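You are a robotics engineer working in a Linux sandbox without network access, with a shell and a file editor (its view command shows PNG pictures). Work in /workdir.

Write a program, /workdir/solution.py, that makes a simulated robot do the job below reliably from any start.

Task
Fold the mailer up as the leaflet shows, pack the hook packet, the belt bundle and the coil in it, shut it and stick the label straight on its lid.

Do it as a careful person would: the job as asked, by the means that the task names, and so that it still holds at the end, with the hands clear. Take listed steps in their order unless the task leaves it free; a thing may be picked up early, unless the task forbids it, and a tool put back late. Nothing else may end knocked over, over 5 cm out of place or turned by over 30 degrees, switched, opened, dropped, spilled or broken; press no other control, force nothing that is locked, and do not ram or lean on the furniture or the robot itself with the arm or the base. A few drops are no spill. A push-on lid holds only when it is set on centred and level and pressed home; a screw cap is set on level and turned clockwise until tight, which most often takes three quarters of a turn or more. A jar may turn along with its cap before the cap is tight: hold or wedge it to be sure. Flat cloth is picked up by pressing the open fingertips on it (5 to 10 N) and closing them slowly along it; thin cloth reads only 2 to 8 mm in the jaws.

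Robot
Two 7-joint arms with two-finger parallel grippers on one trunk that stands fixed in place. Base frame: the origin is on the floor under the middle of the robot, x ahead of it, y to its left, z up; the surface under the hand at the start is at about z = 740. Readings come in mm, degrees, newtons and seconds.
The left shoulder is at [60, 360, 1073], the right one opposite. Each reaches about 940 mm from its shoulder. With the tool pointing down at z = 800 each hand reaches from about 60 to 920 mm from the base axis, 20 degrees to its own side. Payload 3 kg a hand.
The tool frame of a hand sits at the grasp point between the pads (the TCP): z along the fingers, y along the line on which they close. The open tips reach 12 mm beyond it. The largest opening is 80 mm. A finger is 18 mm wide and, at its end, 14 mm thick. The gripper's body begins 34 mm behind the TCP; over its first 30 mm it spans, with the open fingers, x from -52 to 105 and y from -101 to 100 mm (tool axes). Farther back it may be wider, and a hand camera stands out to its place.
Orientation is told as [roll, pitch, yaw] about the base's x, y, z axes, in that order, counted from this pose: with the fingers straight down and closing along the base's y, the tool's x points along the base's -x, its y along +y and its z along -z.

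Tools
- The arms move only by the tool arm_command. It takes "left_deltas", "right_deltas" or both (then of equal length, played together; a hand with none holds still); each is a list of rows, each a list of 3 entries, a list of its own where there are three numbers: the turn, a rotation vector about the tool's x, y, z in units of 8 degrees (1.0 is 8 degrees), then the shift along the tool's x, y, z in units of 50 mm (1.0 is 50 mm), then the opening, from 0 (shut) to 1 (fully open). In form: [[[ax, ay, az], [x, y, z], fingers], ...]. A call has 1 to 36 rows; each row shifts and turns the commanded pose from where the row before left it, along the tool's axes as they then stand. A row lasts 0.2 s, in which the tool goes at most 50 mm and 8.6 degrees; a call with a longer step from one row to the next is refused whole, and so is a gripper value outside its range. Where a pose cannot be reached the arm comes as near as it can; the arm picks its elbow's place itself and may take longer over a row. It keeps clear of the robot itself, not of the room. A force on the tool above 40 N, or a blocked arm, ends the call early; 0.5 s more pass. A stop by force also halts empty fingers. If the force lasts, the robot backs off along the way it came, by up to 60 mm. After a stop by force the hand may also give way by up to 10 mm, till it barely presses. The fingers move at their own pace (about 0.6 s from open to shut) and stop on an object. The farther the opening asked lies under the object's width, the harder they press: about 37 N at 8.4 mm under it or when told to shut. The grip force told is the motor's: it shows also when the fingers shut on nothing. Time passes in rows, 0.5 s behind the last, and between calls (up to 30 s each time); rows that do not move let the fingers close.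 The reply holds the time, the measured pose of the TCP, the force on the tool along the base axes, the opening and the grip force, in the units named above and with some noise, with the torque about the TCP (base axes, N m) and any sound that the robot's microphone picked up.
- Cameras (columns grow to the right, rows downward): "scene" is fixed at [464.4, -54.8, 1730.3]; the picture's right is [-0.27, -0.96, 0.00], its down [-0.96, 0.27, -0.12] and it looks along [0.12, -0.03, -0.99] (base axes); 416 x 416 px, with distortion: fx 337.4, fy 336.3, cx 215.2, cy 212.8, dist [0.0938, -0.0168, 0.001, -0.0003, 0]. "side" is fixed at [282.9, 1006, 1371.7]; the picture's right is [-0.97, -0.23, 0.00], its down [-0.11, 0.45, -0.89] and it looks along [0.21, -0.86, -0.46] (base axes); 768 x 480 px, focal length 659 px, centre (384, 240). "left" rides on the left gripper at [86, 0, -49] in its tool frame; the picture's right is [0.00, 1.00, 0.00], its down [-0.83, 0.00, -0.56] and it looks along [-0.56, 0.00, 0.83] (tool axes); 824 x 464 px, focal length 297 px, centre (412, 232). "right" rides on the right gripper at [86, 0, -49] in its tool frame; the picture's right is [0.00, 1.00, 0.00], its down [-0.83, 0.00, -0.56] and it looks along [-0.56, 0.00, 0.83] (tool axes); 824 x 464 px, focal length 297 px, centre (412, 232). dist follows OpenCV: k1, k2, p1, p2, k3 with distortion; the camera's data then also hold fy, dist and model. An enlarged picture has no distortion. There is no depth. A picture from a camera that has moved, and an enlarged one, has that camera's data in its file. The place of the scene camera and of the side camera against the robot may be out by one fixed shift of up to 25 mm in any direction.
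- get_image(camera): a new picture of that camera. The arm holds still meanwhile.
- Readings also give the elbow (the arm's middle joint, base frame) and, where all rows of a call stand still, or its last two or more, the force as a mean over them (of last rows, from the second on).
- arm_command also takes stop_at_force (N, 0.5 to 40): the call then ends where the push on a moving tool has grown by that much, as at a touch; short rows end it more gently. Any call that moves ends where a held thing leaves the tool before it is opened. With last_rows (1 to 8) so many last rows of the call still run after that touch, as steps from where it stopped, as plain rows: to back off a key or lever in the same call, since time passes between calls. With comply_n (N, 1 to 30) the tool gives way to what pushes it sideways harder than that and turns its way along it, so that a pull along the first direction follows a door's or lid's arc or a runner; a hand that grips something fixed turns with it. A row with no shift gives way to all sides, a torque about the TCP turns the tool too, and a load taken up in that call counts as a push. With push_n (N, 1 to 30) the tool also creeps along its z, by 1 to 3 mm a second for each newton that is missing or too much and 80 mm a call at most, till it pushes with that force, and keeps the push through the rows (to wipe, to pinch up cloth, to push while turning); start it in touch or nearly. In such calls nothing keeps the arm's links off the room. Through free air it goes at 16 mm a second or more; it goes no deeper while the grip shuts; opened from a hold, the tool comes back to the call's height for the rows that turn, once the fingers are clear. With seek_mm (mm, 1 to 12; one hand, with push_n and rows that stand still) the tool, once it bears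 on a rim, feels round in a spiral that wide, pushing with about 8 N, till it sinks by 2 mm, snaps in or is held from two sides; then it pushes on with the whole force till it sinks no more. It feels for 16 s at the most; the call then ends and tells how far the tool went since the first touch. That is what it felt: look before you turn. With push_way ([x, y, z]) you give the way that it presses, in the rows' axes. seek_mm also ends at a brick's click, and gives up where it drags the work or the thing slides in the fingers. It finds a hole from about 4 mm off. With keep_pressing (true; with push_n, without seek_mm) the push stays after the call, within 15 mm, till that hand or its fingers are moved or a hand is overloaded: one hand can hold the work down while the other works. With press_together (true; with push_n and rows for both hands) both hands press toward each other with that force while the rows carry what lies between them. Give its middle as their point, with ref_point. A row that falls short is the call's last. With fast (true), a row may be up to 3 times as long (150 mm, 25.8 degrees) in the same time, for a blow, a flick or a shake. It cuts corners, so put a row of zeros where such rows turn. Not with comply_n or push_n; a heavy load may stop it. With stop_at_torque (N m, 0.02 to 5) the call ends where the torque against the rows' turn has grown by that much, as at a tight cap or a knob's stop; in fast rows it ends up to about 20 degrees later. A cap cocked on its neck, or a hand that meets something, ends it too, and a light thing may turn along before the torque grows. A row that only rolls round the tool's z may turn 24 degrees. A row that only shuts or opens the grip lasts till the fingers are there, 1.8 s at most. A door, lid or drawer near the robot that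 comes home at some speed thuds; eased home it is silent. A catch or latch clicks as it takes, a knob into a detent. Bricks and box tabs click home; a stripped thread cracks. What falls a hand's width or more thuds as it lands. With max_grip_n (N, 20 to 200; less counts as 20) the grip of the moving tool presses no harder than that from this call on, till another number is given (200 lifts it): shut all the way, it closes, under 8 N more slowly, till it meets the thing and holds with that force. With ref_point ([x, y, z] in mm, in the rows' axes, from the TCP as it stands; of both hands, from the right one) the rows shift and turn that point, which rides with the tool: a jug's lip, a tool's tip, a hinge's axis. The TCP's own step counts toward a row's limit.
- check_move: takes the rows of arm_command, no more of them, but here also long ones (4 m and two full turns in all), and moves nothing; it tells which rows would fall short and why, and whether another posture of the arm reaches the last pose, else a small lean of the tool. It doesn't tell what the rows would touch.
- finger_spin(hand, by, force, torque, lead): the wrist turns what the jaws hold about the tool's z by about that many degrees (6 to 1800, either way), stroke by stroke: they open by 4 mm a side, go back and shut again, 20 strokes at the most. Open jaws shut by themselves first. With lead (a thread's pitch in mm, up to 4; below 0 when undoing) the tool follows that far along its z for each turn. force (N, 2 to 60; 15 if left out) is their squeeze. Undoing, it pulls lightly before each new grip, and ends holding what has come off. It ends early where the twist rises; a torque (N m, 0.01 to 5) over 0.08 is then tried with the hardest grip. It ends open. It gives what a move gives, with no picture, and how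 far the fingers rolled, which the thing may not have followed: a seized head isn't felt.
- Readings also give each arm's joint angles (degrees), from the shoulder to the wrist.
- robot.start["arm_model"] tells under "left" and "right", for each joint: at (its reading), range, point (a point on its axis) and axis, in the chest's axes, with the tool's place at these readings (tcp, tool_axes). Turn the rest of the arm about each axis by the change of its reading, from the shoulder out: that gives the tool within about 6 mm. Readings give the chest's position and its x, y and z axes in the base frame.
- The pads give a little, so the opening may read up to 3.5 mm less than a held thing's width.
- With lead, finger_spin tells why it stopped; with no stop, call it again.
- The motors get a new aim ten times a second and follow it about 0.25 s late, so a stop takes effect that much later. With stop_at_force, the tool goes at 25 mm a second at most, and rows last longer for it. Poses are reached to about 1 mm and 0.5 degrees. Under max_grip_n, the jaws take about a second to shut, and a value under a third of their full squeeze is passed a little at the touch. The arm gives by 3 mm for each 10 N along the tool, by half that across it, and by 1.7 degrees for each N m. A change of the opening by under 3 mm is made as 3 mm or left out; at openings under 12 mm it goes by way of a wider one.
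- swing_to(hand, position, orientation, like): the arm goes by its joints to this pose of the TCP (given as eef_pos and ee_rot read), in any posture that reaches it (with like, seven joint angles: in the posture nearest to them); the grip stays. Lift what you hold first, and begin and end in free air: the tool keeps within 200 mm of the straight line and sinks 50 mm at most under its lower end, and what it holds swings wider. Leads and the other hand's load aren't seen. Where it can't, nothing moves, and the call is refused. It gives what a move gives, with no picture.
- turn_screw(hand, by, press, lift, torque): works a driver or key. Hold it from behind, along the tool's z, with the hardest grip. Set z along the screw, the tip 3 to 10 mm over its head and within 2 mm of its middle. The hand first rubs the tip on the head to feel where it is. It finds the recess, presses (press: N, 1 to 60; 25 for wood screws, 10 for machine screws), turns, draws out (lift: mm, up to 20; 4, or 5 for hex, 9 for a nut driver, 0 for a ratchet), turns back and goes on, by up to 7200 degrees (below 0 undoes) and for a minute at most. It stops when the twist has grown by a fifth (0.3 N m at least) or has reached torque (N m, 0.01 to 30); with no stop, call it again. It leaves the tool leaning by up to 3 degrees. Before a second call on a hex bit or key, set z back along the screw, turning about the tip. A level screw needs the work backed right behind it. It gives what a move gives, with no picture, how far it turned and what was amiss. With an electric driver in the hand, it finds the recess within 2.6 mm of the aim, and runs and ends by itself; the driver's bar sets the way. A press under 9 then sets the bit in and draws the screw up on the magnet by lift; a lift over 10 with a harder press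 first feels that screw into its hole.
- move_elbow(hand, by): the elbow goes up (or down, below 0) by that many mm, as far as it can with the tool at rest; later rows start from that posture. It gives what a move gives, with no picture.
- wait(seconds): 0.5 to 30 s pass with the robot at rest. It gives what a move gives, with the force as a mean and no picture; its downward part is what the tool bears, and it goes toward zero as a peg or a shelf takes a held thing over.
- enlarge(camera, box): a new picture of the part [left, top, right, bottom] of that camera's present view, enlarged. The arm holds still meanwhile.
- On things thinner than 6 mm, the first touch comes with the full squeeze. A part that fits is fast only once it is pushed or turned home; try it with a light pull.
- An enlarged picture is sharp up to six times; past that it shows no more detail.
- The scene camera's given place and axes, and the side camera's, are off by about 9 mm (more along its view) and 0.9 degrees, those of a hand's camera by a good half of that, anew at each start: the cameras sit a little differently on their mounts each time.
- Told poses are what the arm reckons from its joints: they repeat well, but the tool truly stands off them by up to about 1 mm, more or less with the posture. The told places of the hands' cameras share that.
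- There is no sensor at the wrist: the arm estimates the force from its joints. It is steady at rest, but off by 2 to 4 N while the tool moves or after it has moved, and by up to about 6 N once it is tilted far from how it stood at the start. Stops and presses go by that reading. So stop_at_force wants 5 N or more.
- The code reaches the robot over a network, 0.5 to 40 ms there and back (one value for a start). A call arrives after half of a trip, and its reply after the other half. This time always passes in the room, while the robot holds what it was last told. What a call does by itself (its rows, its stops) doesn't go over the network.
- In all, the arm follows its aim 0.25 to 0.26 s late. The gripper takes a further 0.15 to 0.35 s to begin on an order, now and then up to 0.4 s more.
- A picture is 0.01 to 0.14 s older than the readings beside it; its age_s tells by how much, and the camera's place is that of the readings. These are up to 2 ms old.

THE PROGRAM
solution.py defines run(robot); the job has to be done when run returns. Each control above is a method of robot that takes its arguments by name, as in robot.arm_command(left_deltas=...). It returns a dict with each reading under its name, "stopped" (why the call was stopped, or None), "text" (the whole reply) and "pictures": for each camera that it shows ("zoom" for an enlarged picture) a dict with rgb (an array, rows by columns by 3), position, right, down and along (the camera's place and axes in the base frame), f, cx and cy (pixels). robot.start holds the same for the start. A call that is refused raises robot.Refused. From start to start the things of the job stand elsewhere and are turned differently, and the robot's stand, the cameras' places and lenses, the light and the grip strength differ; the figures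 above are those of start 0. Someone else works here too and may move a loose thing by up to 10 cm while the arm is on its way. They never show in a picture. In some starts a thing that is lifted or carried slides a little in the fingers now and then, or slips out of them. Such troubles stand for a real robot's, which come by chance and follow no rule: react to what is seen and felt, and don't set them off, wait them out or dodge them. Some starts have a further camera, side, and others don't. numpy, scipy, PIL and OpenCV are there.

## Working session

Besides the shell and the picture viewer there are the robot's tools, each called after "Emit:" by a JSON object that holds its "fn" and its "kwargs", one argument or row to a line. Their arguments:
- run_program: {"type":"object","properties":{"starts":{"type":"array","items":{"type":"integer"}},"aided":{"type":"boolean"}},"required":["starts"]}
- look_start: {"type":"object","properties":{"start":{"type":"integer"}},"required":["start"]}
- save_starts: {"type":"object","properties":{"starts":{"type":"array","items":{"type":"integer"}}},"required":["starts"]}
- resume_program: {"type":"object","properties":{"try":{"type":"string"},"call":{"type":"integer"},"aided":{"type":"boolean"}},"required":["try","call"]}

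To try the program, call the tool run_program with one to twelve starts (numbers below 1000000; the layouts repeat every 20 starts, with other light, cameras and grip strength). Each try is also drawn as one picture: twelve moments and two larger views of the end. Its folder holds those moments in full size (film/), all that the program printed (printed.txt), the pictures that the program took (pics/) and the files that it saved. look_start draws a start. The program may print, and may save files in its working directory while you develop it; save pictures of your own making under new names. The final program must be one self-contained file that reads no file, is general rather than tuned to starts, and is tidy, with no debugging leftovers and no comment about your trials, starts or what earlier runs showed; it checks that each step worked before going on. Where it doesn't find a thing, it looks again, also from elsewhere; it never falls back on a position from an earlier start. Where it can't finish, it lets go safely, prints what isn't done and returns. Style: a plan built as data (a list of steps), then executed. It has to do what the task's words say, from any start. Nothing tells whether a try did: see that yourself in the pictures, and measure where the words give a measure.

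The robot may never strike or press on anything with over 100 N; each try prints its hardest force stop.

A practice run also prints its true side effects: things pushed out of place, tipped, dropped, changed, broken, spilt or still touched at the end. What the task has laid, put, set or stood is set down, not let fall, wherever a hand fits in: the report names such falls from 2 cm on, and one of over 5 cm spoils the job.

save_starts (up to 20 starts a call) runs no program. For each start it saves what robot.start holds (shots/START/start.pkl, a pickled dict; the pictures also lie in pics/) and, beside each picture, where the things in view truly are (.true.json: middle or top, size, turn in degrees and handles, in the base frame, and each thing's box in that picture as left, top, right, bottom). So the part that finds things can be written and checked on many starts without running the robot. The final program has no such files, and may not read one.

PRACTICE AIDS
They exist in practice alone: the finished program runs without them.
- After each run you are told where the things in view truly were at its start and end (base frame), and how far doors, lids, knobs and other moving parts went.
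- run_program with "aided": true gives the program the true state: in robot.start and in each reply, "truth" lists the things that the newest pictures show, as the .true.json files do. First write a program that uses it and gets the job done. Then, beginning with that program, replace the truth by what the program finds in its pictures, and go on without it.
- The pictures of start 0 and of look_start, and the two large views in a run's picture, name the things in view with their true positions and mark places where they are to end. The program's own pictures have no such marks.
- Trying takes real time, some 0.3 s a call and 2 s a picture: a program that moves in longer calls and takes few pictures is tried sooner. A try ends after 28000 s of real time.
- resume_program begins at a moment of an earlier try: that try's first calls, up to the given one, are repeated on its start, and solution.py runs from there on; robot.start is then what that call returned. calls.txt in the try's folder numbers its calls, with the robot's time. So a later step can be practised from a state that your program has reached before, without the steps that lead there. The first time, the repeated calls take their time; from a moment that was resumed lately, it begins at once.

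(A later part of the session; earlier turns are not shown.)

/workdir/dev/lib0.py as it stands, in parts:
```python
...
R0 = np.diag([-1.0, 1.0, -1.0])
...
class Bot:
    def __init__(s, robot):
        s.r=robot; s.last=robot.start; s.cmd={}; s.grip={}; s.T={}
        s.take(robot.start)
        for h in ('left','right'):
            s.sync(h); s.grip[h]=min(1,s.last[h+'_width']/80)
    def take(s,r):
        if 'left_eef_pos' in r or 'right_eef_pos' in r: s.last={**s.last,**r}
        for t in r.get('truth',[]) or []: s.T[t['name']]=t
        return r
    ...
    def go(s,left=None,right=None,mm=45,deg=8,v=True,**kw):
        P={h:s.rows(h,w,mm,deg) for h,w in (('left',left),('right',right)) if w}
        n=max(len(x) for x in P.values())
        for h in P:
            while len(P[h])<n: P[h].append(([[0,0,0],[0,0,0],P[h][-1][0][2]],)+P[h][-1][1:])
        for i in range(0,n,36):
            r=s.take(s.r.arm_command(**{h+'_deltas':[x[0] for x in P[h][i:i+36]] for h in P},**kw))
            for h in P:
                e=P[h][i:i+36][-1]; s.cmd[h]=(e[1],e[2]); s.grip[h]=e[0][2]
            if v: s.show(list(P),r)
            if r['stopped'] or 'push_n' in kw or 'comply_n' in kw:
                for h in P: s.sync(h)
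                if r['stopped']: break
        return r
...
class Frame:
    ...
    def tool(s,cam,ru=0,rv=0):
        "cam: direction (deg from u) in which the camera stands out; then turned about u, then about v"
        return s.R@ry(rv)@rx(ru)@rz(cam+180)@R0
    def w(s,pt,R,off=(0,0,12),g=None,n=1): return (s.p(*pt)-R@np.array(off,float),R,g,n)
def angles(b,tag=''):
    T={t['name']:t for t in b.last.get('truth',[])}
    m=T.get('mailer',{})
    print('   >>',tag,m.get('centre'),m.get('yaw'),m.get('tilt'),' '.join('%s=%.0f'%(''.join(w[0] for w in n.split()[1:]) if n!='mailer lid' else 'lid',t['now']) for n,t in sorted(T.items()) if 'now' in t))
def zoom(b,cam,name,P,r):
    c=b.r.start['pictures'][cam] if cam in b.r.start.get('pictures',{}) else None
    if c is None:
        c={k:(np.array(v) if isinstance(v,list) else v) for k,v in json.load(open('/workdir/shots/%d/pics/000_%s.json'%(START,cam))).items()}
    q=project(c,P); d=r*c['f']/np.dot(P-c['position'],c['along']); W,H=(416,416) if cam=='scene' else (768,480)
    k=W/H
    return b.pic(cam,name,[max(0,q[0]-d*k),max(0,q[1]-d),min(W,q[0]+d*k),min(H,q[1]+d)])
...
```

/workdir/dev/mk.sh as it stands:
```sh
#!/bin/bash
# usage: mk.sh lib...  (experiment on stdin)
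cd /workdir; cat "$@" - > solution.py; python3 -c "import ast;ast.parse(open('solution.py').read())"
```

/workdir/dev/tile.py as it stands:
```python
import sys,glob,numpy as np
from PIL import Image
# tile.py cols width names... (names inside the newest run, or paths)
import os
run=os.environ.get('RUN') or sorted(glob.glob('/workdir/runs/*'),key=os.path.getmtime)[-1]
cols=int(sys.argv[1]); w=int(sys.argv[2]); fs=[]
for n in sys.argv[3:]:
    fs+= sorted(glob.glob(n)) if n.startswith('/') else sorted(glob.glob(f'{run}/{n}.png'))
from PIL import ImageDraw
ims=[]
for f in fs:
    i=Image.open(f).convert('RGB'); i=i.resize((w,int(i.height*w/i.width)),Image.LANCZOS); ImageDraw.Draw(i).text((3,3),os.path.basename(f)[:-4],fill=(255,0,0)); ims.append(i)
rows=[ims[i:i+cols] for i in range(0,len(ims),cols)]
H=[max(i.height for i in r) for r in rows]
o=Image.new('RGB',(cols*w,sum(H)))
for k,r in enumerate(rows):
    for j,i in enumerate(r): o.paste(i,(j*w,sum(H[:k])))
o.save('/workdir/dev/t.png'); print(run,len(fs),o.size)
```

```bash
cd /workdir
sed -i "s/                if r\['stopped'\]: break/                if r['stopped'] and 'stop_at_force' not in kw and not s.soft: s.show(list(P),r); raise SystemExit(0)\n                if r['stopped']: break/; s/s.r=robot; s.last/s.soft=False; s.r=robot; s.last/" dev/lib0.py
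dev/mk.sh dev/lib0.py <<'E'
def run(robot):
    b=Bot(robot)
    p,R=b.cmd['left']
    b.go(left=[(p+[0,0,30],R)],v=0)
    M=Frame(438,-20,-100.8)
    RL=M.tool(180,rv=-5)
    b.go(left=[M.w((-165,0,30),RL,g=0.9),M.w((-165,0,5),RL,n=3)],v=0)
    b.go(left=[M.w((-165,0,5),RL,n=6)],push_n=25,keep_pressing=True)
    RR=M.tool(0,ru=30); F=(0,40,12) if (RR@[0,1,0])@M.R[:,1]<0 else (0,-40,12)
    U=80
    b.go(right=[M.w((U,-145,80),RR,F,1),M.w((U,-145,-12),RR,F,1,4),M.w((U,-117,-12),RR,F,1,3)],v=0);angles(b)
    def arc(a,r=60,d=-5):
        a=np.radians(a); return M.w((U,-54-r*np.cos(a)+d*np.sin(a),1.5+r*np.sin(a)+d*np.cos(a)),RR,F)
    def st(*w):
        b.go(right=list(w)+[w[-1]]*3);angles(b)
    st(arc(0))
    st(arc(5),arc(10)); st(arc(15),arc(20)); st(arc(25),arc(30));st(arc(20),arc(10),arc(0))
    st(*[arc(a) for a in (10,20,30,40,50,60)])
    zoom(b,'side','b',M.p(0,-90,30),120)
    st(*[arc(a) for a in (50,40,30,20,10,0)])
    zoom(b,'side','a',M.p(0,-90,30),120)
E
```

```text
(no output)
```

Emit:
{"fn": "resume_program", "kwargs": {
  "try": "runs/011_start0",
  "call": 9,
  "aided": true
}}

```text
start 0: the program ran to its end; ended at 37 s after 13 calls; force stops 0; side effects: sample box left side is still touched; sample box left roll is still touched; picture: runs/012_start0/film.png
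truly, at the start (base frame, mm): mailer middle [458.0, -29.0, 741.0], turned -102.0 degrees; hook packet middle [670.0, 162.0, 748.0], turned -180.0 degrees; mailer inside top [462.0, -30.0, 743.0], turned -102.0 degrees; belt bundle middle [433.0, 276.0, 748.0], turned 98.0 degrees; coil middle [629.0, 254.0, 748.0], turned -105.0 degrees; label middle [618.0, -351.0, 815.0], turned -90.0 degrees; mailer left inner wall middle [501.0, 179.0, 741.0], turned to 0.0 degrees (shut 90.0, open 0.0); mailer right back ear middle [518.0, -168.0, 741.0], turned to 0.0 degrees (shut 90.0, open 0.0); mailer right wall top middle [422.0, -202.0, 741.0], turned to 0.0 degrees (shut 90.0, open 0.0); mailer right outer wall middle [430.0, -164.0, 741.0], turned to -0.0 degrees (shut 90.0, open 0.0); mailer left wall top middle [494.0, 143.0, 741.0], turned to 0.0 degrees (shut 90.0, open 0.0); mailer right inner wall middle [414.0, -238.0, 741.0], turned to 0.0 degrees (shut 90.0, open 0.0); mailer right lid wing middle [605.0, -180.0, 741.0], turned to 0.0 degrees (shut 90.0, open 0.0); mailer left outer wall middle [486.0, 106.0, 741.0], turned to -0.0 degrees (shut 90.0, open 0.0); mailer right front ear middle [347.0, -133.0, 741.0], turned to -0.0 degrees (shut 90.0, open 0.0); mailer left front ear middle [398.0, 110.0, 741.0], turned to -0.0 degrees (shut 90.0, open 0.0)
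truly, at the end (base frame, mm): mailer middle [458.0, -22.0, 742.0], turned -95.0 degrees; hook packet middle [670.0, 162.0, 748.0], turned -180.0 degrees; mailer inside top [462.0, -23.0, 743.0], turned -95.0 degrees; belt bundle middle [433.0, 276.0, 748.0], turned 98.0 degrees; coil middle [629.0, 254.0, 748.0], turned -105.0 degrees; label middle [618.0, -351.0, 815.0], turned -90.0 degrees; mailer left wall top middle [475.0, 153.0, 741.0], turned to 0.2 degrees (shut 90.0, open 0.0); mailer left outer wall middle [471.0, 115.0, 741.0], turned to -0.1 degrees (shut 90.0, open 0.0); mailer left inner wall middle [478.0, 190.0, 742.0], turned to 0.4 degrees (shut 90.0, open 0.0); mailer right front ear middle [360.0, -137.0, 742.0], turned to -0.0 degrees (shut 90.0, open 0.0); mailer front wall middle [370.0, -14.0, 742.0], turned to 0.7 degrees (shut 90.0, open 0.0); mailer left front ear middle [383.0, 109.0, 742.0], turned to 1.3 degrees (shut 90.0, open 0.0); mailer left back ear middle [557.0, 93.0, 742.0], turned to 1.2 degrees (shut 90.0, open 0.0); mailer right outer wall middle [445.0, -160.0, 742.0], turned to 0.3 degrees (shut 90.0, open 0.0); mailer right wall top middle [442.0, -197.0, 742.0], turned to -0.2 degrees (shut 90.0, open 0.0); mailer right inner wall middle [438.0, -234.0, 742.0], turned to -0.4 degrees (shut 90.0, open 0.0)
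truly, parts that move: mailer left inner wall turns from 90 (shut) to 0 (open) degrees: 0 at the start, 0 to 0.4 on the way, 0.4 at the end; mailer right back ear turns from 90 (shut) to 0 (open) degrees: 0 at the start, 0 to 0 on the way, 0 at the end; mailer right wall top turns from 90 (shut) to 0 (open) degrees: 0 at the start, -0.2 to 0 on the way, -0.2 at the end; mailer right outer wall turns from 90 (shut) to 0 (open) degrees: -0 at the start, -0.1 to 0.3 on the way, 0.3 at the end; mailer left wall top turns from 90 (shut) to 0 (open) degrees: 0 at the start, 0 to 5 on the way, 0.2 at the end; mailer right inner wall turns from 90 (shut) to 0 (open) degrees: 0 at the start, -0.4 to 0 on the way, -0.4 at the end; mailer right lid wing turns from 90 (shut) to 0 (open) degrees: 0 at the start, 0 to 0 on the way, 0 at the end; mailer left outer wall turns from 90 (shut) to 0 (open) degrees: -0 at the start, -0.1 to 9.2 on the way, -0.1 at the end
t20.6 l p[469.8, 145.5, 755.7] err[0.7, 2.4, -1.3] rerr0.6 F[-7.2, 4.4, 25.0] w72.0  
   >>  [439.0, -20.0, 742.0] -101.0 0 fw=0 lbe=0 lfe=0 liw=0 low=-0 lwt=0 rfe=0 riw=-0 row=0 rwt=0
t26.1 r p[336.9, -81.7, 767.6] err[-2.3, 0.9, 0.7] rerr0.2 F[-2.0, 1.2, -0.7] w80.0  
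   >>  [440.0, -20.0, 746.0] -101.0 2 fw=0 lbe=0 lfe=0 liw=0 low=0 lwt=1 rfe=0 riw=-0 row=-0 rwt=0
t27.6 r p[337.3, -82.0, 778.1] err[-1.9, 0.6, 0.7] rerr0.1 F[-2.7, 2.7, -1.3] w80.0  
   >>  [440.0, -20.0, 753.0] -101.0 4 fw=0 lbe=0 lfe=0 liw=0 low=1 lwt=3 rfe=0 riw=-0 row=-0 rwt=0
t29.2 r p[338.8, -82.6, 788.3] err[-2.2, 0.3, 0.6] rerr0.2 F[-3.0, 3.0, -0.3] w80.0  
   >>  [442.0, -20.0, 759.0] -100.0 7 fw=1 lbe=0 lfe=0 liw=0 low=2 lwt=4 rfe=0 riw=-0 row=-0 rwt=0
t30.7 r p[341.4, -82.8, 798.2] err[-3.2, 0.8, 0.6] rerr0.2 F[-3.1, 2.2, -1.0] w80.0  
   >>  [443.0, -20.0, 764.0] -100.0 9 fw=2 lbe=2 lfe=2 liw=0 low=4 lwt=5 rfe=0 riw=-0 row=-0 rwt=0
t32.4 r p[337.2, -82.0, 767.7] err[-2.0, 0.6, 0.8] rerr0.1 F[-0.3, 1.6, -0.2] w80.0  
   >>  [443.0, -21.0, 742.0] -100.0 0 fw=1 lbe=1 lfe=1 liw=0 low=-0 lwt=0 rfe=0 riw=0 row=0 rwt=0
t34.8 r p[359.7, -86.9, 822.0] err[-4.7, 0.5, 0.6] rerr0.7 F[-7.5, 2.2, -1.1] w80.0  
   >>  [460.0, -19.0, 773.0] -95.0 14 fw=6 lbe=6 lfe=6 liw=0 low=9 lwt=5 rfe=0 riw=0 row=-0 rwt=0
t37.5 r p[337.2, -82.2, 767.3] err[-2.0, 0.4, 0.4] rerr0.1 F[-0.2, 0.8, -0.2] w80.0  
   >>  [458.0, -22.0, 742.0] -95.0 0 fw=1 lbe=1 lfe=1 liw=0 low=-0 lwt=0 rfe=-0 riw=-0 row=0 rwt=-0
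```

```bash
cd /workdir; python3 dev/tile.py 2 600 a b; ls runs; cat runs/011_start0/calls.txt
```

```text
/workdir/runs/012_start0 2 (1200, 375)
002_start0
003_start0
004_start0
005_start0
006_start0
007_start0
008_start0
009_start0
010_start0
011_start0
012_start0
1 4.0 s arm_command
2 5.6 s arm_command
3 6.9 s arm_command
4 8.6 s arm_command
5 10.4 s arm_command
6 11.7 s arm_command
7 13.4 s arm_command
8 14.7 s arm_command
9 16.5 s arm_command
```

View /workdir/dev/t.png

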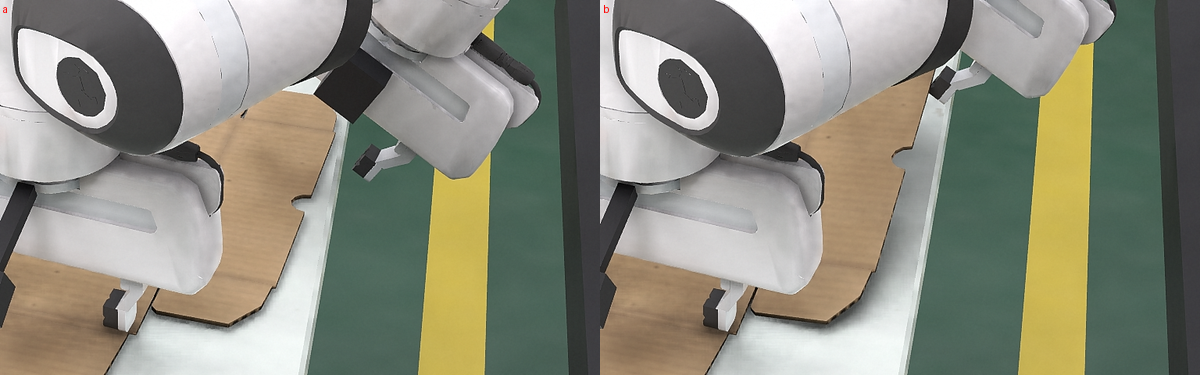

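```bash
cd /workdir; dev/mk.sh dev/lib0.py <<'E'
def run(robot):
    b=Bot(robot)
    p,R=b.cmd['left']
    b.go(left=[(p+[0,0,30],R)],v=0)
    M=Frame(438,-20,-100.8)
    RL=M.tool(100,rv=-6)
    b.go(left=[M.w((-70,0,30),RL,g=0.3),M.w((-70,0,6),RL,n=3)],v=0)
    b.go(left=[M.w((-70,0,6),RL,n=6)],push_n=30,keep_pressing=True)
    RR=M.tool(0,ru=30); F=(0,40,12) if (RR@[0,1,0])@M.R[:,1]<0 else (0,-40,12)
    U=88
    b.go(right=[M.w((U,-145,80),RR,F,1),M.w((U,-145,-12),RR,F,1,4),M.w((U,-117,-12),RR,F,1,3)],v=0);angles(b)
    def arc(a,r=60,d=-5):
        a=np.radians(a); return M.w((U,-54-r*np.cos(a)+d*np.sin(a),1.5+r*np.sin(a)+d*np.cos(a)),RR,F)
    def st(*w):
        b.go(right=list(w)+[w[-1]]*3);angles(b)
    st(arc(0))
    st(arc(5),arc(10)); st(arc(15),arc(20)); st(arc(25),arc(30));st(arc(20),arc(10),arc(0))
    st(*[arc(a) for a in (10,20,30,40,50,60)])
    zoom(b,'side','b',M.p(0,-90,30),120)
    st(*[arc(a) for a in (50,40,30,20,10,0)])
    zoom(b,'side','a',M.p(0,-90,30),120)
E
```

```text
(no output)
```

Emit:
{"fn": "resume_program", "kwargs": {
  "try": "runs/011_start0",
  "call": 9,
  "aided": true
}}

```text
start 0: the program ran to its end; ended at 39 s after 13 calls; force stops 0; side effects: sample box is still touched; picture: runs/013_start0/film.png
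truly, at the start (base frame, mm): mailer middle [458.0, -29.0, 741.0], turned -102.0 degrees; hook packet middle [670.0, 162.0, 748.0], turned -180.0 degrees; mailer inside top [462.0, -30.0, 743.0], turned -102.0 degrees; belt bundle middle [433.0, 276.0, 748.0], turned 98.0 degrees; coil middle [629.0, 254.0, 748.0], turned -105.0 degrees; label middle [618.0, -351.0, 815.0], turned -90.0 degrees; mailer left inner wall middle [501.0, 179.0, 741.0], turned to 0.0 degrees (shut 90.0, open 0.0); mailer right back ear middle [518.0, -168.0, 741.0], turned to 0.0 degrees (shut 90.0, open 0.0); mailer right wall top middle [422.0, -202.0, 741.0], turned to 0.0 degrees (shut 90.0, open 0.0); mailer right outer wall middle [430.0, -164.0, 741.0], turned to -0.0 degrees (shut 90.0, open 0.0); mailer left wall top middle [494.0, 143.0, 741.0], turned to 0.0 degrees (shut 90.0, open 0.0); mailer right inner wall middle [414.0, -238.0, 741.0], turned to 0.0 degrees (shut 90.0, open 0.0); mailer right lid wing middle [605.0, -180.0, 741.0], turned to 0.0 degrees (shut 90.0, open 0.0); mailer left outer wall middle [486.0, 106.0, 741.0], turned to -0.0 degrees (shut 90.0, open 0.0); mailer right front ear middle [347.0, -133.0, 741.0], turned to -0.0 degrees (shut 90.0, open 0.0); mailer left front ear middle [398.0, 110.0, 741.0], turned to -0.0 degrees (shut 90.0, open 0.0)
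truly, at the end (base frame, mm): mailer middle [445.0, -22.0, 741.0], turned -98.0 degrees; hook packet middle [670.0, 162.0, 748.0], turned -180.0 degrees; mailer inside top [449.0, -23.0, 743.0], turned -98.0 degrees; belt bundle middle [433.0, 276.0, 748.0], turned 98.0 degrees; coil middle [629.0, 254.0, 748.0], turned -105.0 degrees; label middle [618.0, -351.0, 815.0], turned -90.0 degrees; mailer right front ear middle [342.0, -132.0, 753.0], turned to 0.0 degrees (shut 90.0, open 0.0); mailer left outer wall middle [465.0, 114.0, 742.0], turned to 0.7 degrees (shut 90.0, open 0.0); mailer front wall middle [359.0, -10.0, 753.0], turned to 20.2 degrees (shut 90.0, open 0.0); mailer left front ear middle [379.0, 113.0, 753.0], turned to 1.4 degrees (shut 90.0, open 0.0); mailer left back ear middle [549.0, 88.0, 742.0], turned to 1.4 degrees (shut 90.0, open 0.0); mailer left wall top middle [470.0, 152.0, 742.0], turned to -0.0 degrees (shut 90.0, open 0.0); mailer right outer wall middle [425.0, -159.0, 742.0], turned to -0.0 degrees (shut 90.0, open 0.0); mailer back wall middle [532.0, -35.0, 742.0], turned to 0.0 degrees (shut 90.0, open 0.0); mailer right wall top middle [419.0, -196.0, 742.0], turned to 0.0 degrees (shut 90.0, open 0.0); mailer left inner wall middle [476.0, 189.0, 743.0], turned to -0.0 degrees (shut 90.0, open 0.0)
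truly, parts that move: mailer left inner wall turns from 90 (shut) to 0 (open) degrees: 0 at the start, 0 to 0 on the way, -0 at the end; mailer right back ear turns from 90 (shut) to 0 (open) degrees: 0 at the start, 0 to 0 on the way, 0 at the end; mailer right wall top turns from 90 (shut) to 0 (open) degrees: 0 at the start, 0 to 0 on the way, 0 at the end; mailer right outer wall turns from 90 (shut) to 0 (open) degrees: -0 at the start, -0.1 to -0 on the way, -0 at the end; mailer left wall top turns from 90 (shut) to 0 (open) degrees: 0 at the start, 0 to 0 on the way, -0 at the end; mailer right inner wall turns from 90 (shut) to 0 (open) degrees: 0 at the start, 0 to 0 on the way, 0 at the end; mailer right lid wing turns from 90 (shut) to 0 (open) degrees: 0 at the start, 0 to 0 on the way, 0 at the end; mailer left outer wall turns from 90 (shut) to 0 (open) degrees: -0 at the start, -0 to 4.8 on the way, 0.7 at the end
t22.0 l p[451.6, 51.4, 756.2] err[0.2, 1.4, -1.7] rerr1.1 F[-8.1, 5.0, 31.8] w24.2  
   >>  [438.0, -20.0, 741.0] -101.0 0 bw=0 fw=0 lbe=0 lfe=0 liw=-0 low=0 lwt=-0 rfe=0 row=-0 rwt=0
t27.5 r p[334.8, -89.7, 767.6] err[-2.9, 0.7, 0.7] rerr0.3 F[-3.5, 0.8, -1.9] w80.0  
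   >>  [439.0, -20.0, 742.0] -101.0 0 bw=0 fw=5 lbe=0 lfe=0 liw=-0 low=1 lwt=-0 rfe=0 row=0 rwt=0
t29.0 r p[335.7, -90.1, 777.3] err[-2.0, 0.4, -0.1] rerr0.2 F[-2.3, 1.5, -1.6] w80.0  
   >>  [440.0, -20.0, 745.0] -100.0 2 bw=0 fw=9 lbe=2 lfe=1 liw=-0 low=3 lwt=-0 rfe=0 row=-0 rwt=0
t30.6 r p[337.2, -90.9, 787.7] err[-2.3, -0.1, -0.0] rerr0.3 F[-2.2, 1.9, -2.1] w80.0  
   >>  [441.0, -20.0, 747.0] -100.0 3 bw=0 fw=12 lbe=3 lfe=2 liw=-0 low=4 lwt=-0 rfe=0 row=0 rwt=0
t32.1 r p[340.5, -91.1, 797.9] err[-2.6, 0.4, 0.3] rerr0.4 F[-3.4, 1.3, -2.8] w80.0  
   >>  [442.0, -21.0, 749.0] -100.0 4 bw=0 fw=18 lbe=4 lfe=3 liw=-0 low=5 lwt=-0 rfe=0 row=0 rwt=0
t33.8 r p[335.5, -90.4, 767.7] err[-2.2, 0.0, 0.8] rerr0.2 F[-0.3, 1.9, 0.6] w80.0  
   >>  [442.0, -21.0, 741.0] -100.0 0 bw=0 fw=5 lbe=1 lfe=1 liw=-0 low=1 lwt=-0 rfe=0 row=0 rwt=0
t36.1 r p[359.9, -95.4, 821.7] err[-3.0, -0.1, 0.3] rerr0.4 F[-4.9, 0.0, -1.1] w80.0  
   >>  [445.0, -22.0, 744.0] -98.0 1 bw=0 fw=47 lbe=2 lfe=1 liw=-0 low=2 lwt=-0 rfe=0 row=-0 rwt=0
t38.8 r p[335.2, -90.0, 767.3] err[-2.5, 0.4, 0.4] rerr0.2 F[-0.3, 1.2, 0.8] w80.0  
   >>  [445.0, -22.0, 741.0] -98.0 0 bw=0 fw=20 lbe=1 lfe=1 liw=-0 low=1 lwt=-0 rfe=0 row=-0 rwt=0
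```

```bash
cd /workdir; python3 dev/tile.py 2 600 a b
```

```text
/workdir/runs/013_start0 2 (1200, 375)
```

View /workdir/dev/t.png

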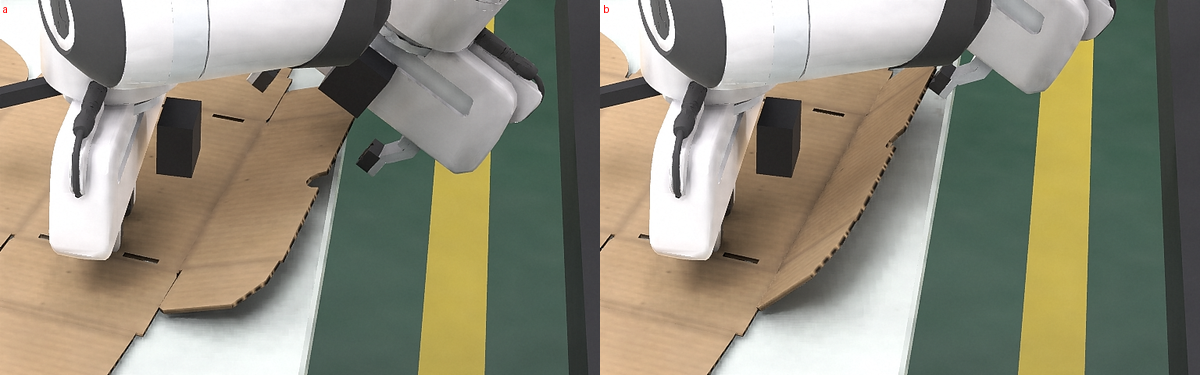

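```bash
cd /workdir; dev/mk.sh dev/lib0.py <<'E'
def run(robot):
    b=Bot(robot)
    p,R=b.cmd['left']
    b.go(left=[(p+[0,0,20],R)],v=0)
    M=Frame(445,-22,-98)
    RL=M.tool(100,rv=-8,ru=-10)
    b.go(left=[M.w((-65,42,30),RL,g=0.5),M.w((-65,42,8),RL,n=3)],v=0)
    b.go(left=[M.w((-65,42,8),RL,n=6)],push_n=30,keep_pressing=True)
    RR=M.tool(0,ru=30); F=(0,40,12) if (RR@[0,1,0])@M.R[:,1]<0 else (0,-40,12)
    U=88
    def arc(a,r=60,d=-1.5):
        a=np.radians(a); return M.w((U,-54-r*np.cos(a)+d*np.sin(a),1.5+r*np.sin(a)+d*np.cos(a)),RR,F)
    def st(*w):
        b.go(right=list(w)+[w[-1]]*3,v=0);angles(b,b.last['right_contact_force'])
    st(*[arc(a) for a in range(10,91,10)])
    st(*[arc(a) for a in range(80,39,-10)])
    b.take(robot.wait(seconds=10));angles(b)
    st(*[arc(a) for a in range(50,111,10)])
    zoom(b,'side','b',M.p(0,-50,30),120)
    st(*[arc(a) for a in range(100,49,-10)])
    st(*[arc(a) for a in range(60,126,5)])
    st(*[arc(a) for a in range(110,49,-10)])
    b.take(robot.wait(seconds=10));angles(b)
    b.take(robot.wait(seconds=30));angles(b)
    zoom(b,'side','a',M.p(0,-50,30),120)
E
```

```text
(no output)
```

Emit:
{"fn": "resume_program", "kwargs": {
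  "try": "runs/013_start0",
  "call": 20,
  "aided": true
}}

```text
start 0: the program ran to its end; ended at 108 s after 14 calls; force stops 0; side effects: sample box is still touched; picture: runs/014_start0/film.png
truly, at the start (base frame, mm): mailer middle [458.0, -29.0, 741.0], turned -102.0 degrees; hook packet middle [670.0, 162.0, 748.0], turned -180.0 degrees; mailer inside top [462.0, -30.0, 743.0], turned -102.0 degrees; belt bundle middle [433.0, 276.0, 748.0], turned 98.0 degrees; coil middle [629.0, 254.0, 748.0], turned -105.0 degrees; label middle [618.0, -351.0, 815.0], turned -90.0 degrees; mailer left inner wall middle [501.0, 179.0, 741.0], turned to 0.0 degrees (shut 90.0, open 0.0); mailer right back ear middle [518.0, -168.0, 741.0], turned to 0.0 degrees (shut 90.0, open 0.0); mailer right wall top middle [422.0, -202.0, 741.0], turned to 0.0 degrees (shut 90.0, open 0.0); mailer right outer wall middle [430.0, -164.0, 741.0], turned to -0.0 degrees (shut 90.0, open 0.0); mailer left wall top middle [494.0, 143.0, 741.0], turned to 0.0 degrees (shut 90.0, open 0.0); mailer right inner wall middle [414.0, -238.0, 741.0], turned to 0.0 degrees (shut 90.0, open 0.0); mailer right lid wing middle [605.0, -180.0, 741.0], turned to 0.0 degrees (shut 90.0, open 0.0); mailer left outer wall middle [486.0, 106.0, 741.0], turned to -0.0 degrees (shut 90.0, open 0.0); mailer right front ear middle [347.0, -133.0, 741.0], turned to -0.0 degrees (shut 90.0, open 0.0); mailer left front ear middle [398.0, 110.0, 741.0], turned to -0.0 degrees (shut 90.0, open 0.0)
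truly, at the end (base frame, mm): mailer middle [458.0, -21.0, 741.0], turned -93.0 degrees; hook packet middle [670.0, 162.0, 748.0], turned -180.0 degrees; mailer inside top [462.0, -21.0, 743.0], turned -93.0 degrees; belt bundle middle [433.0, 276.0, 748.0], turned 98.0 degrees; coil middle [629.0, 254.0, 748.0], turned -105.0 degrees; label middle [618.0, -351.0, 815.0], turned -90.0 degrees; mailer right front ear middle [366.0, -140.0, 753.0], turned to 0.0 degrees (shut 90.0, open 0.0); mailer back wall middle [546.0, -26.0, 741.0], turned to 0.0 degrees (shut 90.0, open 0.0); mailer left back ear middle [551.0, 98.0, 742.0], turned to 1.3 degrees (shut 90.0, open 0.0); mailer left outer wall middle [465.0, 117.0, 742.0], turned to 0.2 degrees (shut 90.0, open 0.0); mailer front wall middle [372.0, -16.0, 753.0], turned to 20.2 degrees (shut 90.0, open 0.0); mailer left wall top middle [467.0, 155.0, 742.0], turned to 0.6 degrees (shut 90.0, open 0.0); mailer right outer wall middle [450.0, -159.0, 742.0], turned to 0.1 degrees (shut 90.0, open 0.0); mailer left front ear middle [380.0, 108.0, 753.0], turned to 1.2 degrees (shut 90.0, open 0.0); mailer right wall top middle [448.0, -196.0, 742.0], turned to -0.2 degrees (shut 90.0, open 0.0); mailer left lid wing middle [639.0, 87.0, 742.0], turned to 1.1 degrees (shut 90.0, open 0.0)
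truly, parts that move: mailer left inner wall turns from 90 (shut) to 0 (open) degrees: 0 at the start, 0 to 0.5 on the way, 0.5 at the end; mailer right back ear turns from 90 (shut) to 0 (open) degrees: 0 at the start, 0 to 0 on the way, 0 at the end; mailer right wall top turns from 90 (shut) to 0 (open) degrees: 0 at the start, -0.2 to 0 on the way, -0.2 at the end; mailer right outer wall turns from 90 (shut) to 0 (open) degrees: -0 at the start, -0.3 to 0.2 on the way, 0.1 at the end; mailer left wall top turns from 90 (shut) to 0 (open) degrees: 0 at the start, 0 to 0.6 on the way, 0.6 at the end; mailer right inner wall turns from 90 (shut) to 0 (open) degrees: 0 at the start, 0 to 0 on the way, 0 at the end; mailer right lid wing turns from 90 (shut) to 0 (open) degrees: 0 at the start, 0 to 0 on the way, 0 at the end; mailer left outer wall turns from 90 (shut) to 0 (open) degrees: -0 at the start, -0 to 4.8 on the way, 0.2 at the end
t40.2 l p[495.8, 39.0, 758.2] err[-2.1, 1.1, -1.5] rerr0.8 F[-7.2, 5.7, 31.4] w40.2  
   >> [-0.1, 2.2, -0.3] [457.0, -20.0, 741.0] -93.0 0 bw=0 fw=20 lbe=1 lfe=1 llw=1 low=0 lwt=1 rfe=0 row=0 rwt=-0
   >> [-1.0, 2.3, -0.8] [457.0, -20.0, 741.0] -93.0 0 bw=0 fw=20 lbe=1 lfe=1 llw=1 low=0 lwt=1 rfe=0 row=0 rwt=-0
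   >>  [457.0, -20.0, 741.0] -93.0 0 bw=0 fw=20 lbe=1 lfe=1 llw=1 low=0 lwt=1 rfe=0 row=0 rwt=-0
   >> [-0.9, 2.5, 0.6] [457.0, -20.0, 741.0] -93.0 0 bw=0 fw=20 lbe=1 lfe=1 low=0 lwt=1 rbe=0 rfe=0 row=0 rwt=-0
   >> [0.4, 1.5, 0.1] [457.0, -20.0, 741.0] -93.0 0 bw=0 fw=20 lbe=1 lfe=1 llw=1 low=0 lwt=1 rfe=0 row=0 rwt=-0
   >> [-0.6, 1.7, 0.6] [457.0, -21.0, 741.0] -93.0 0 bw=0 fw=20 lbe=1 lfe=1 low=0 lwt=1 rbe=0 rfe=0 row=0 rwt=-0
   >> [1.2, 0.7, 1.2] [457.0, -21.0, 741.0] -93.0 0 bw=0 fw=20 lbe=1 lfe=1 llw=1 low=0 lwt=1 rfe=0 row=0 rwt=-0
   >>  [457.0, -21.0, 741.0] -93.0 0 bw=0 fw=20 lbe=1 lfe=1 llw=1 low=0 lwt=1 rfe=0 row=0 rwt=-0
   >>  [458.0, -21.0, 741.0] -93.0 0 bw=0 fw=20 lbe=1 lfe=1 llw=1 low=0 lwt=1 rfe=0 row=0 rwt=-0
```

```bash
cd /workdir; python3 dev/tile.py 2 600 a b; tail -3 runs/013_start0/calls.txt
```

```text
/workdir/runs/014_start0 2 (1200, 375)
20 36.2 s enlarge
21 38.8 s arm_command
22 38.8 s enlarge
```

View /workdir/dev/t.png

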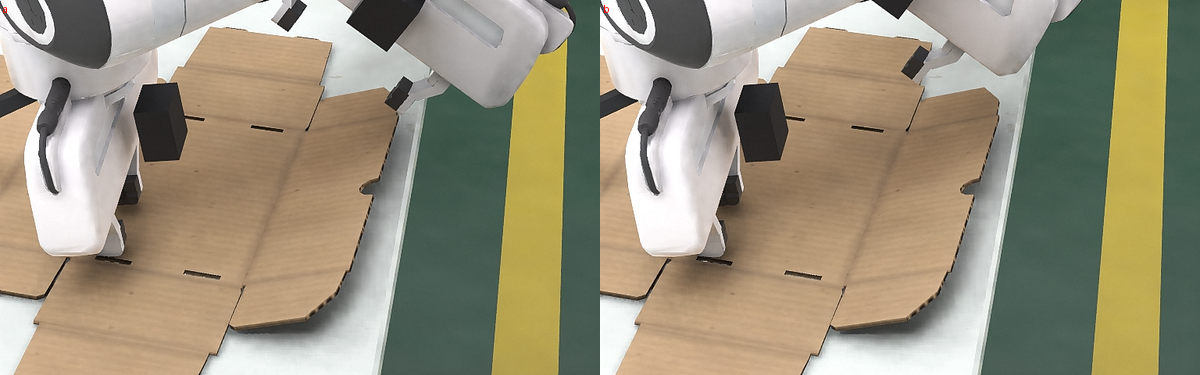

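Emit:
{"fn": "resume_program", "kwargs": {
  "try": "runs/013_start0",
  "call": 22,
  "aided": true
}}

```text
start 0: the program ran to its end; ended at 111 s after 14 calls; force stops 0; side effects: sample box is still touched; picture: runs/015_start0/film.png
truly, at the start (base frame, mm): mailer middle [458.0, -29.0, 741.0], turned -102.0 degrees; hook packet middle [670.0, 162.0, 748.0], turned -180.0 degrees; mailer inside top [462.0, -30.0, 743.0], turned -102.0 degrees; belt bundle middle [433.0, 276.0, 748.0], turned 98.0 degrees; coil middle [629.0, 254.0, 748.0], turned -105.0 degrees; label middle [618.0, -351.0, 815.0], turned -90.0 degrees; mailer left inner wall middle [501.0, 179.0, 741.0], turned to 0.0 degrees (shut 90.0, open 0.0); mailer right back ear middle [518.0, -168.0, 741.0], turned to 0.0 degrees (shut 90.0, open 0.0); mailer right wall top middle [422.0, -202.0, 741.0], turned to 0.0 degrees (shut 90.0, open 0.0); mailer right outer wall middle [430.0, -164.0, 741.0], turned to -0.0 degrees (shut 90.0, open 0.0); mailer left wall top middle [494.0, 143.0, 741.0], turned to 0.0 degrees (shut 90.0, open 0.0); mailer right inner wall middle [414.0, -238.0, 741.0], turned to 0.0 degrees (shut 90.0, open 0.0); mailer right lid wing middle [605.0, -180.0, 741.0], turned to 0.0 degrees (shut 90.0, open 0.0); mailer left outer wall middle [486.0, 106.0, 741.0], turned to -0.0 degrees (shut 90.0, open 0.0); mailer right front ear middle [347.0, -133.0, 741.0], turned to -0.0 degrees (shut 90.0, open 0.0); mailer left front ear middle [398.0, 110.0, 741.0], turned to -0.0 degrees (shut 90.0, open 0.0)
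truly, at the end (base frame, mm): mailer middle [456.0, -28.0, 741.0], turned -93.0 degrees; hook packet middle [670.0, 162.0, 748.0], turned -180.0 degrees; mailer inside top [460.0, -29.0, 743.0], turned -93.0 degrees; belt bundle middle [433.0, 276.0, 748.0], turned 98.0 degrees; coil middle [629.0, 254.0, 748.0], turned -105.0 degrees; label middle [618.0, -351.0, 815.0], turned -90.0 degrees; mailer right front ear middle [369.0, -148.0, 760.0], turned to 0.0 degrees (shut 90.0, open 0.0); mailer left back ear middle [549.0, 91.0, 742.0], turned to 1.3 degrees (shut 90.0, open 0.0); mailer left outer wall middle [463.0, 109.0, 742.0], turned to 0.8 degrees (shut 90.0, open 0.0); mailer back wall middle [545.0, -33.0, 742.0], turned to 0.1 degrees (shut 90.0, open 0.0); mailer front wall middle [374.0, -24.0, 761.0], turned to 34.3 degrees (shut 90.0, open 0.0); mailer left wall top middle [465.0, 147.0, 743.0], turned to -0.0 degrees (shut 90.0, open 0.0); mailer right outer wall middle [449.0, -166.0, 742.0], turned to -0.0 degrees (shut 90.0, open 0.0); mailer left front ear middle [381.0, 99.0, 760.0], turned to -0.2 degrees (shut 90.0, open 0.0); mailer left lid wing middle [637.0, 80.0, 742.0], turned to 1.3 degrees (shut 90.0, open 0.0); mailer right wall top middle [447.0, -204.0, 742.0], turned to 0.1 degrees (shut 90.0, open 0.0)
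truly, parts that move: mailer left inner wall turns from 90 (shut) to 0 (open) degrees: 0 at the start, 0 to 0 on the way, -0 at the end; mailer right back ear turns from 90 (shut) to 0 (open) degrees: 0 at the start, 0 to 0 on the way, 0 at the end; mailer right wall top turns from 90 (shut) to 0 (open) degrees: 0 at the start, 0 to 0.1 on the way, 0.1 at the end; mailer right outer wall turns from 90 (shut) to 0 (open) degrees: -0 at the start, -0.2 to -0 on the way, -0 at the end; mailer left wall top turns from 90 (shut) to 0 (open) degrees: 0 at the start, 0 to 0 on the way, -0 at the end; mailer right inner wall turns from 90 (shut) to 0 (open) degrees: 0 at the start, 0 to 0 on the way, 0 at the end; mailer right lid wing turns from 90 (shut) to 0 (open) degrees: 0 at the start, 0 to 0 on the way, 0 at the end; mailer left outer wall turns from 90 (shut) to 0 (open) degrees: -0 at the start, -0 to 2.4 on the way, 0.8 at the end
t42.9 l p[495.4, 38.5, 758.3] err[-2.5, 0.6, -1.4] rerr0.7 F[-7.9, 4.5, 31.7] w40.0  
   >> [-2.8, -1.2, -2.2] [456.0, -28.0, 744.0] -93.0 2 bw=0 fw=72 lbe=2 lfe=-1 llw=1 low=2 lwt=-0 rfe=0 row=-0 rwt=0
   >> [0.0, 1.5, 0.2] [456.0, -28.0, 742.0] -93.0 0 bw=0 fw=34 lbe=1 lfe=-0 llw=1 low=1 lwt=-0 rfe=0 row=0 rwt=0
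   >>  [456.0, -28.0, 742.0] -93.0 0 bw=0 fw=34 lbe=1 lfe=-0 llw=1 low=1 lwt=-0 rfe=0 row=0 rwt=0
   >> [-0.5, 1.8, 0.4] [456.0, -28.0, 742.0] -93.0 0 bw=0 fw=34 lbe=1 lfe=-0 llw=1 low=1 lwt=-0 rfe=0 row=0 rwt=0
   >> [-0.6, 1.1, -0.6] [456.0, -28.0, 742.0] -93.0 0 bw=0 fw=34 lbe=1 lfe=-0 llw=1 low=1 lwt=-0 rfe=0 row=0 rwt=0
   >> [0.2, 1.6, 2.3] [456.0, -28.0, 742.0] -93.0 0 bw=0 fw=34 lbe=1 lfe=-0 low=1 lwt=-0 rbe=0 rfe=0 row=-0 rwt=0
   >> [0.3, 2.7, 0.7] [456.0, -28.0, 742.0] -93.0 0 bw=0 fw=34 lbe=1 lfe=-0 llw=1 low=1 lwt=-0 rfe=0 row=-0 rwt=0
   >>  [456.0, -28.0, 741.0] -93.0 0 bw=0 fw=34 lbe=1 lfe=-0 llw=1 low=1 lwt=-0 rfe=0 row=-0 rwt=0
   >>  [456.0, -28.0, 741.0] -93.0 0 bw=0 fw=34 lbe=1 lfe=-0 llw=1 low=1 lwt=-0 rfe=0 row=-0 rwt=0
```

```bash
cd /workdir; python3 dev/tile.py 2 600 a b
```

```text
/workdir/runs/015_start0 2 (1200, 375)
```

View /workdir/dev/t.png

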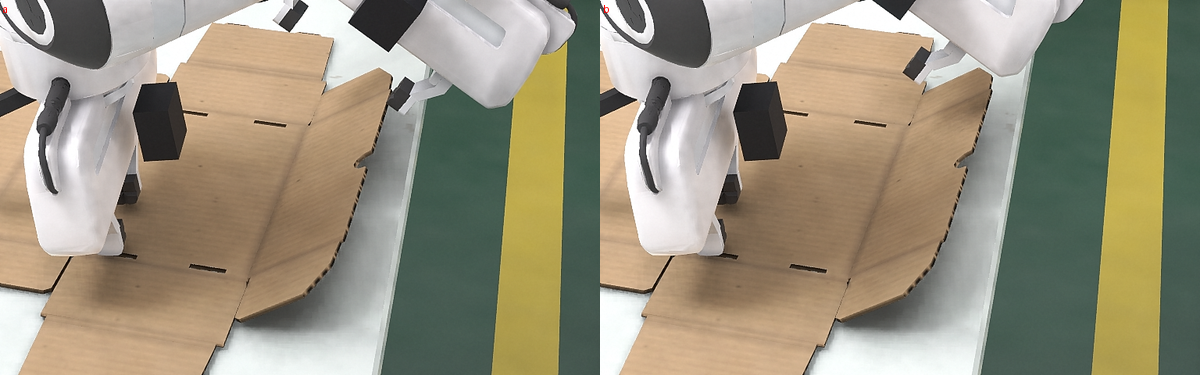

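```bash
cd /workdir
dev/mk.sh dev/lib0.py <<'E'
def run(robot):
    b=Bot(robot)
    M=Frame(456,-28,-93); U=40
    s=1
    def W(a,r,d,at,g,off=(0,0,0),n=1):
        R=M.tool(0,ru=90-at); a=np.radians(a)
        return M.w((U,-54-r*np.cos(a)+d*np.sin(a),1.5+r*np.sin(a)+d*np.cos(a)),R,off,g,n)
    p,R=b.cmd['left']
    b.go(left=[(p+[0,0,30],R),(p+[0,200,200],R0)],right=[W(45,110,0,58,0.5)],v=0)
    b.go(right=[W(36,68,0,58,0.5,n=3),W(50,62,0,58,0.5,n=3)],v=0);angles(b)
    b.go(right=[W(52,61,0,58,0,n=4),W(58,61,0,58,0,n=3)]);angles(b)
    zoom(b,'side','a',M.p(0,-50,30),120)
    def st(*w):
        b.go(right=list(w)+[w[-1]]*2);angles(b,b.last['right_wrist_torque'])
    st(*[W(a,61,0,a,0) for a in range(60,91,6)])
    st(*[W(a,61,0,a,0) for a in range(96,127,6)])
    zoom(b,'side','b',M.p(0,-50,30),120)
    st(*[W(a,61,0,a,0) for a in range(120,65,-6)])
    st(W(66,61,0,66,0.6,n=4))
    zoom(b,'side','c',M.p(0,-50,30),120)
E
```

```text
(no output)
```

Emit:
{"fn": "resume_program", "kwargs": {
  "try": "runs/015_start0",
  "call": 27,
  "aided": true
}}

```text
start 0: the program ran to its end; ended at 70 s after 10 calls; force stops 0; side effects: none; picture: runs/016_start0/film.png
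truly, at the start (base frame, mm): mailer middle [458.0, -29.0, 741.0], turned -102.0 degrees; hook packet middle [670.0, 162.0, 748.0], turned -180.0 degrees; mailer inside top [462.0, -30.0, 743.0], turned -102.0 degrees; belt bundle middle [433.0, 276.0, 748.0], turned 98.0 degrees; coil middle [629.0, 254.0, 748.0], turned -105.0 degrees; label middle [618.0, -351.0, 815.0], turned -90.0 degrees; mailer left inner wall middle [501.0, 179.0, 741.0], turned to 0.0 degrees (shut 90.0, open 0.0); mailer right back ear middle [518.0, -168.0, 741.0], turned to 0.0 degrees (shut 90.0, open 0.0); mailer right wall top middle [422.0, -202.0, 741.0], turned to 0.0 degrees (shut 90.0, open 0.0); mailer right outer wall middle [430.0, -164.0, 741.0], turned to -0.0 degrees (shut 90.0, open 0.0); mailer left wall top middle [494.0, 143.0, 741.0], turned to 0.0 degrees (shut 90.0, open 0.0); mailer right inner wall middle [414.0, -238.0, 741.0], turned to 0.0 degrees (shut 90.0, open 0.0); mailer right lid wing middle [605.0, -180.0, 741.0], turned to 0.0 degrees (shut 90.0, open 0.0); mailer left outer wall middle [486.0, 106.0, 741.0], turned to -0.0 degrees (shut 90.0, open 0.0); mailer right front ear middle [347.0, -133.0, 741.0], turned to -0.0 degrees (shut 90.0, open 0.0); mailer left front ear middle [398.0, 110.0, 741.0], turned to -0.0 degrees (shut 90.0, open 0.0)
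truly, at the end (base frame, mm): mailer middle [460.0, -28.0, 742.0], turned -93.0 degrees; hook packet middle [670.0, 162.0, 748.0], turned -180.0 degrees; mailer inside top [464.0, -28.0, 743.0], turned -93.0 degrees; belt bundle middle [433.0, 276.0, 748.0], turned 98.0 degrees; coil middle [629.0, 254.0, 748.0], turned -105.0 degrees; label middle [618.0, -351.0, 815.0], turned -90.0 degrees; mailer front wall middle [392.0, -24.0, 772.0], turned to 64.7 degrees (shut 90.0, open 0.0); mailer right front ear middle [386.0, -148.0, 771.0], turned to 0.0 degrees (shut 90.0, open 0.0); mailer right outer wall middle [453.0, -165.0, 742.0], turned to 0.1 degrees (shut 90.0, open 0.0); mailer left front ear middle [399.0, 100.0, 771.0], turned to -0.2 degrees (shut 90.0, open 0.0); mailer right wall top middle [451.0, -203.0, 742.0], turned to 0.1 degrees (shut 90.0, open 0.0); mailer back wall middle [549.0, -32.0, 742.0], turned to -0.0 degrees (shut 90.0, open 0.0); mailer right back ear middle [541.0, -156.0, 742.0], turned to 0.0 degrees (shut 90.0, open 0.0); mailer right inner wall middle [449.0, -240.0, 742.0], turned to 0.1 degrees (shut 90.0, open 0.0); mailer left outer wall middle [467.0, 110.0, 742.0], turned to 0.0 degrees (shut 90.0, open 0.0); mailer left inner wall middle [471.0, 185.0, 742.0], turned to -0.0 degrees (shut 90.0, open 0.0)
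truly, parts that move: mailer left inner wall turns from 90 (shut) to 0 (open) degrees: 0 at the start, 0 to 0 on the way, -0 at the end; mailer right back ear turns from 90 (shut) to 0 (open) degrees: 0 at the start, 0 to 0 on the way, 0 at the end; mailer right wall top turns from 90 (shut) to 0 (open) degrees: 0 at the start, 0 to 0.1 on the way, 0.1 at the end; mailer right outer wall turns from 90 (shut) to 0 (open) degrees: -0 at the start, -0.2 to 0.1 on the way, 0.1 at the end; mailer left wall top turns from 90 (shut) to 0 (open) degrees: 0 at the start, 0 to 0 on the way, -0 at the end; mailer right inner wall turns from 90 (shut) to 0 (open) degrees: 0 at the start, 0 to 0.1 on the way, 0.1 at the end; mailer right lid wing turns from 90 (shut) to 0 (open) degrees: 0 at the start, 0 to 0 on the way, 0 at the end; mailer left outer wall turns from 90 (shut) to 0 (open) degrees: -0 at the start, -0 to 2.4 on the way, 0 at the end
   >>  [457.0, -28.0, 742.0] -93.0 0 bw=0 fw=34 lfe=-0 liw=-0 low=0 rbe=0 rfe=0 riw=0 row=-0 rwt=0
t57.3 r p[367.9, -63.2, 795.4] err[0.2, 0.2, 2.2] rerr0.5 F[-2.3, 1.7, 6.3] w3.0  
   >>  [467.0, -28.0, 741.0] -92.0 0 bw=-0 fw=51 lfe=-0 liw=-0 low=0 rbe=0 rfe=0 riw=0 row=0 rwt=0
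t59.9 r p[402.2, -64.8, 810.0] err[2.2, 0.3, 7.5] rerr0.9 F[-0.9, -4.7, 23.6] w3.0  
   >> [-0.57, -0.43, 0.38] [466.0, -28.0, 741.0] -92.0 0 bw=-0 fw=83 lfe=-0 liw=-0 low=0 rbe=0 rfe=0 riw=0 row=0 rwt=0
t62.1 r p[440.0, -66.5, 796.4] err[4.2, 0.5, 5.5] rerr0.5 F[5.6, -0.4, 14.0] w2.5  
   >> [-0.22, 0.14, 0.16] [454.0, -28.0, 741.0] -93.0 0 bw=0 fw=127 lbe=1 lfe=-0 low=0 rbe=0 rfe=0 riw=0 row=0 rwt=0
t65.4 r p[374.1, -62.1, 803.0] err[-1.1, 1.7, 5.8] rerr0.4 F[-5.1, 2.5, 18.7] w2.5  
   >> [-0.56, -0.18, -0.02] [461.0, -28.0, 742.0] -93.0 0 bw=-0 fw=64 lfe=-0 liw=-0 low=0 rbe=0 rfe=0 riw=0 row=0 rwt=0
t69.6 r p[374.1, -62.1, 803.2] err[-1.1, 1.7, 6.0] rerr0.6 F[0.1, 1.1, 0.9] w47.6  
   >> [-0.19, 0.16, 0.17] [460.0, -28.0, 742.0] -93.0 0 bw=-0 fw=65 lfe=-0 liw=-0 low=0 rbe=0 rfe=0 riw=0 row=0 rwt=0
```

```bash
cd /workdir; python3 dev/tile.py 3 500 a b c; tail -3 runs/016_start0/calls.txt
```

```text
/workdir/runs/016_start0 3 (1500, 312)
35 65.4 s arm_command
36 69.6 s arm_command
37 69.6 s enlarge
```

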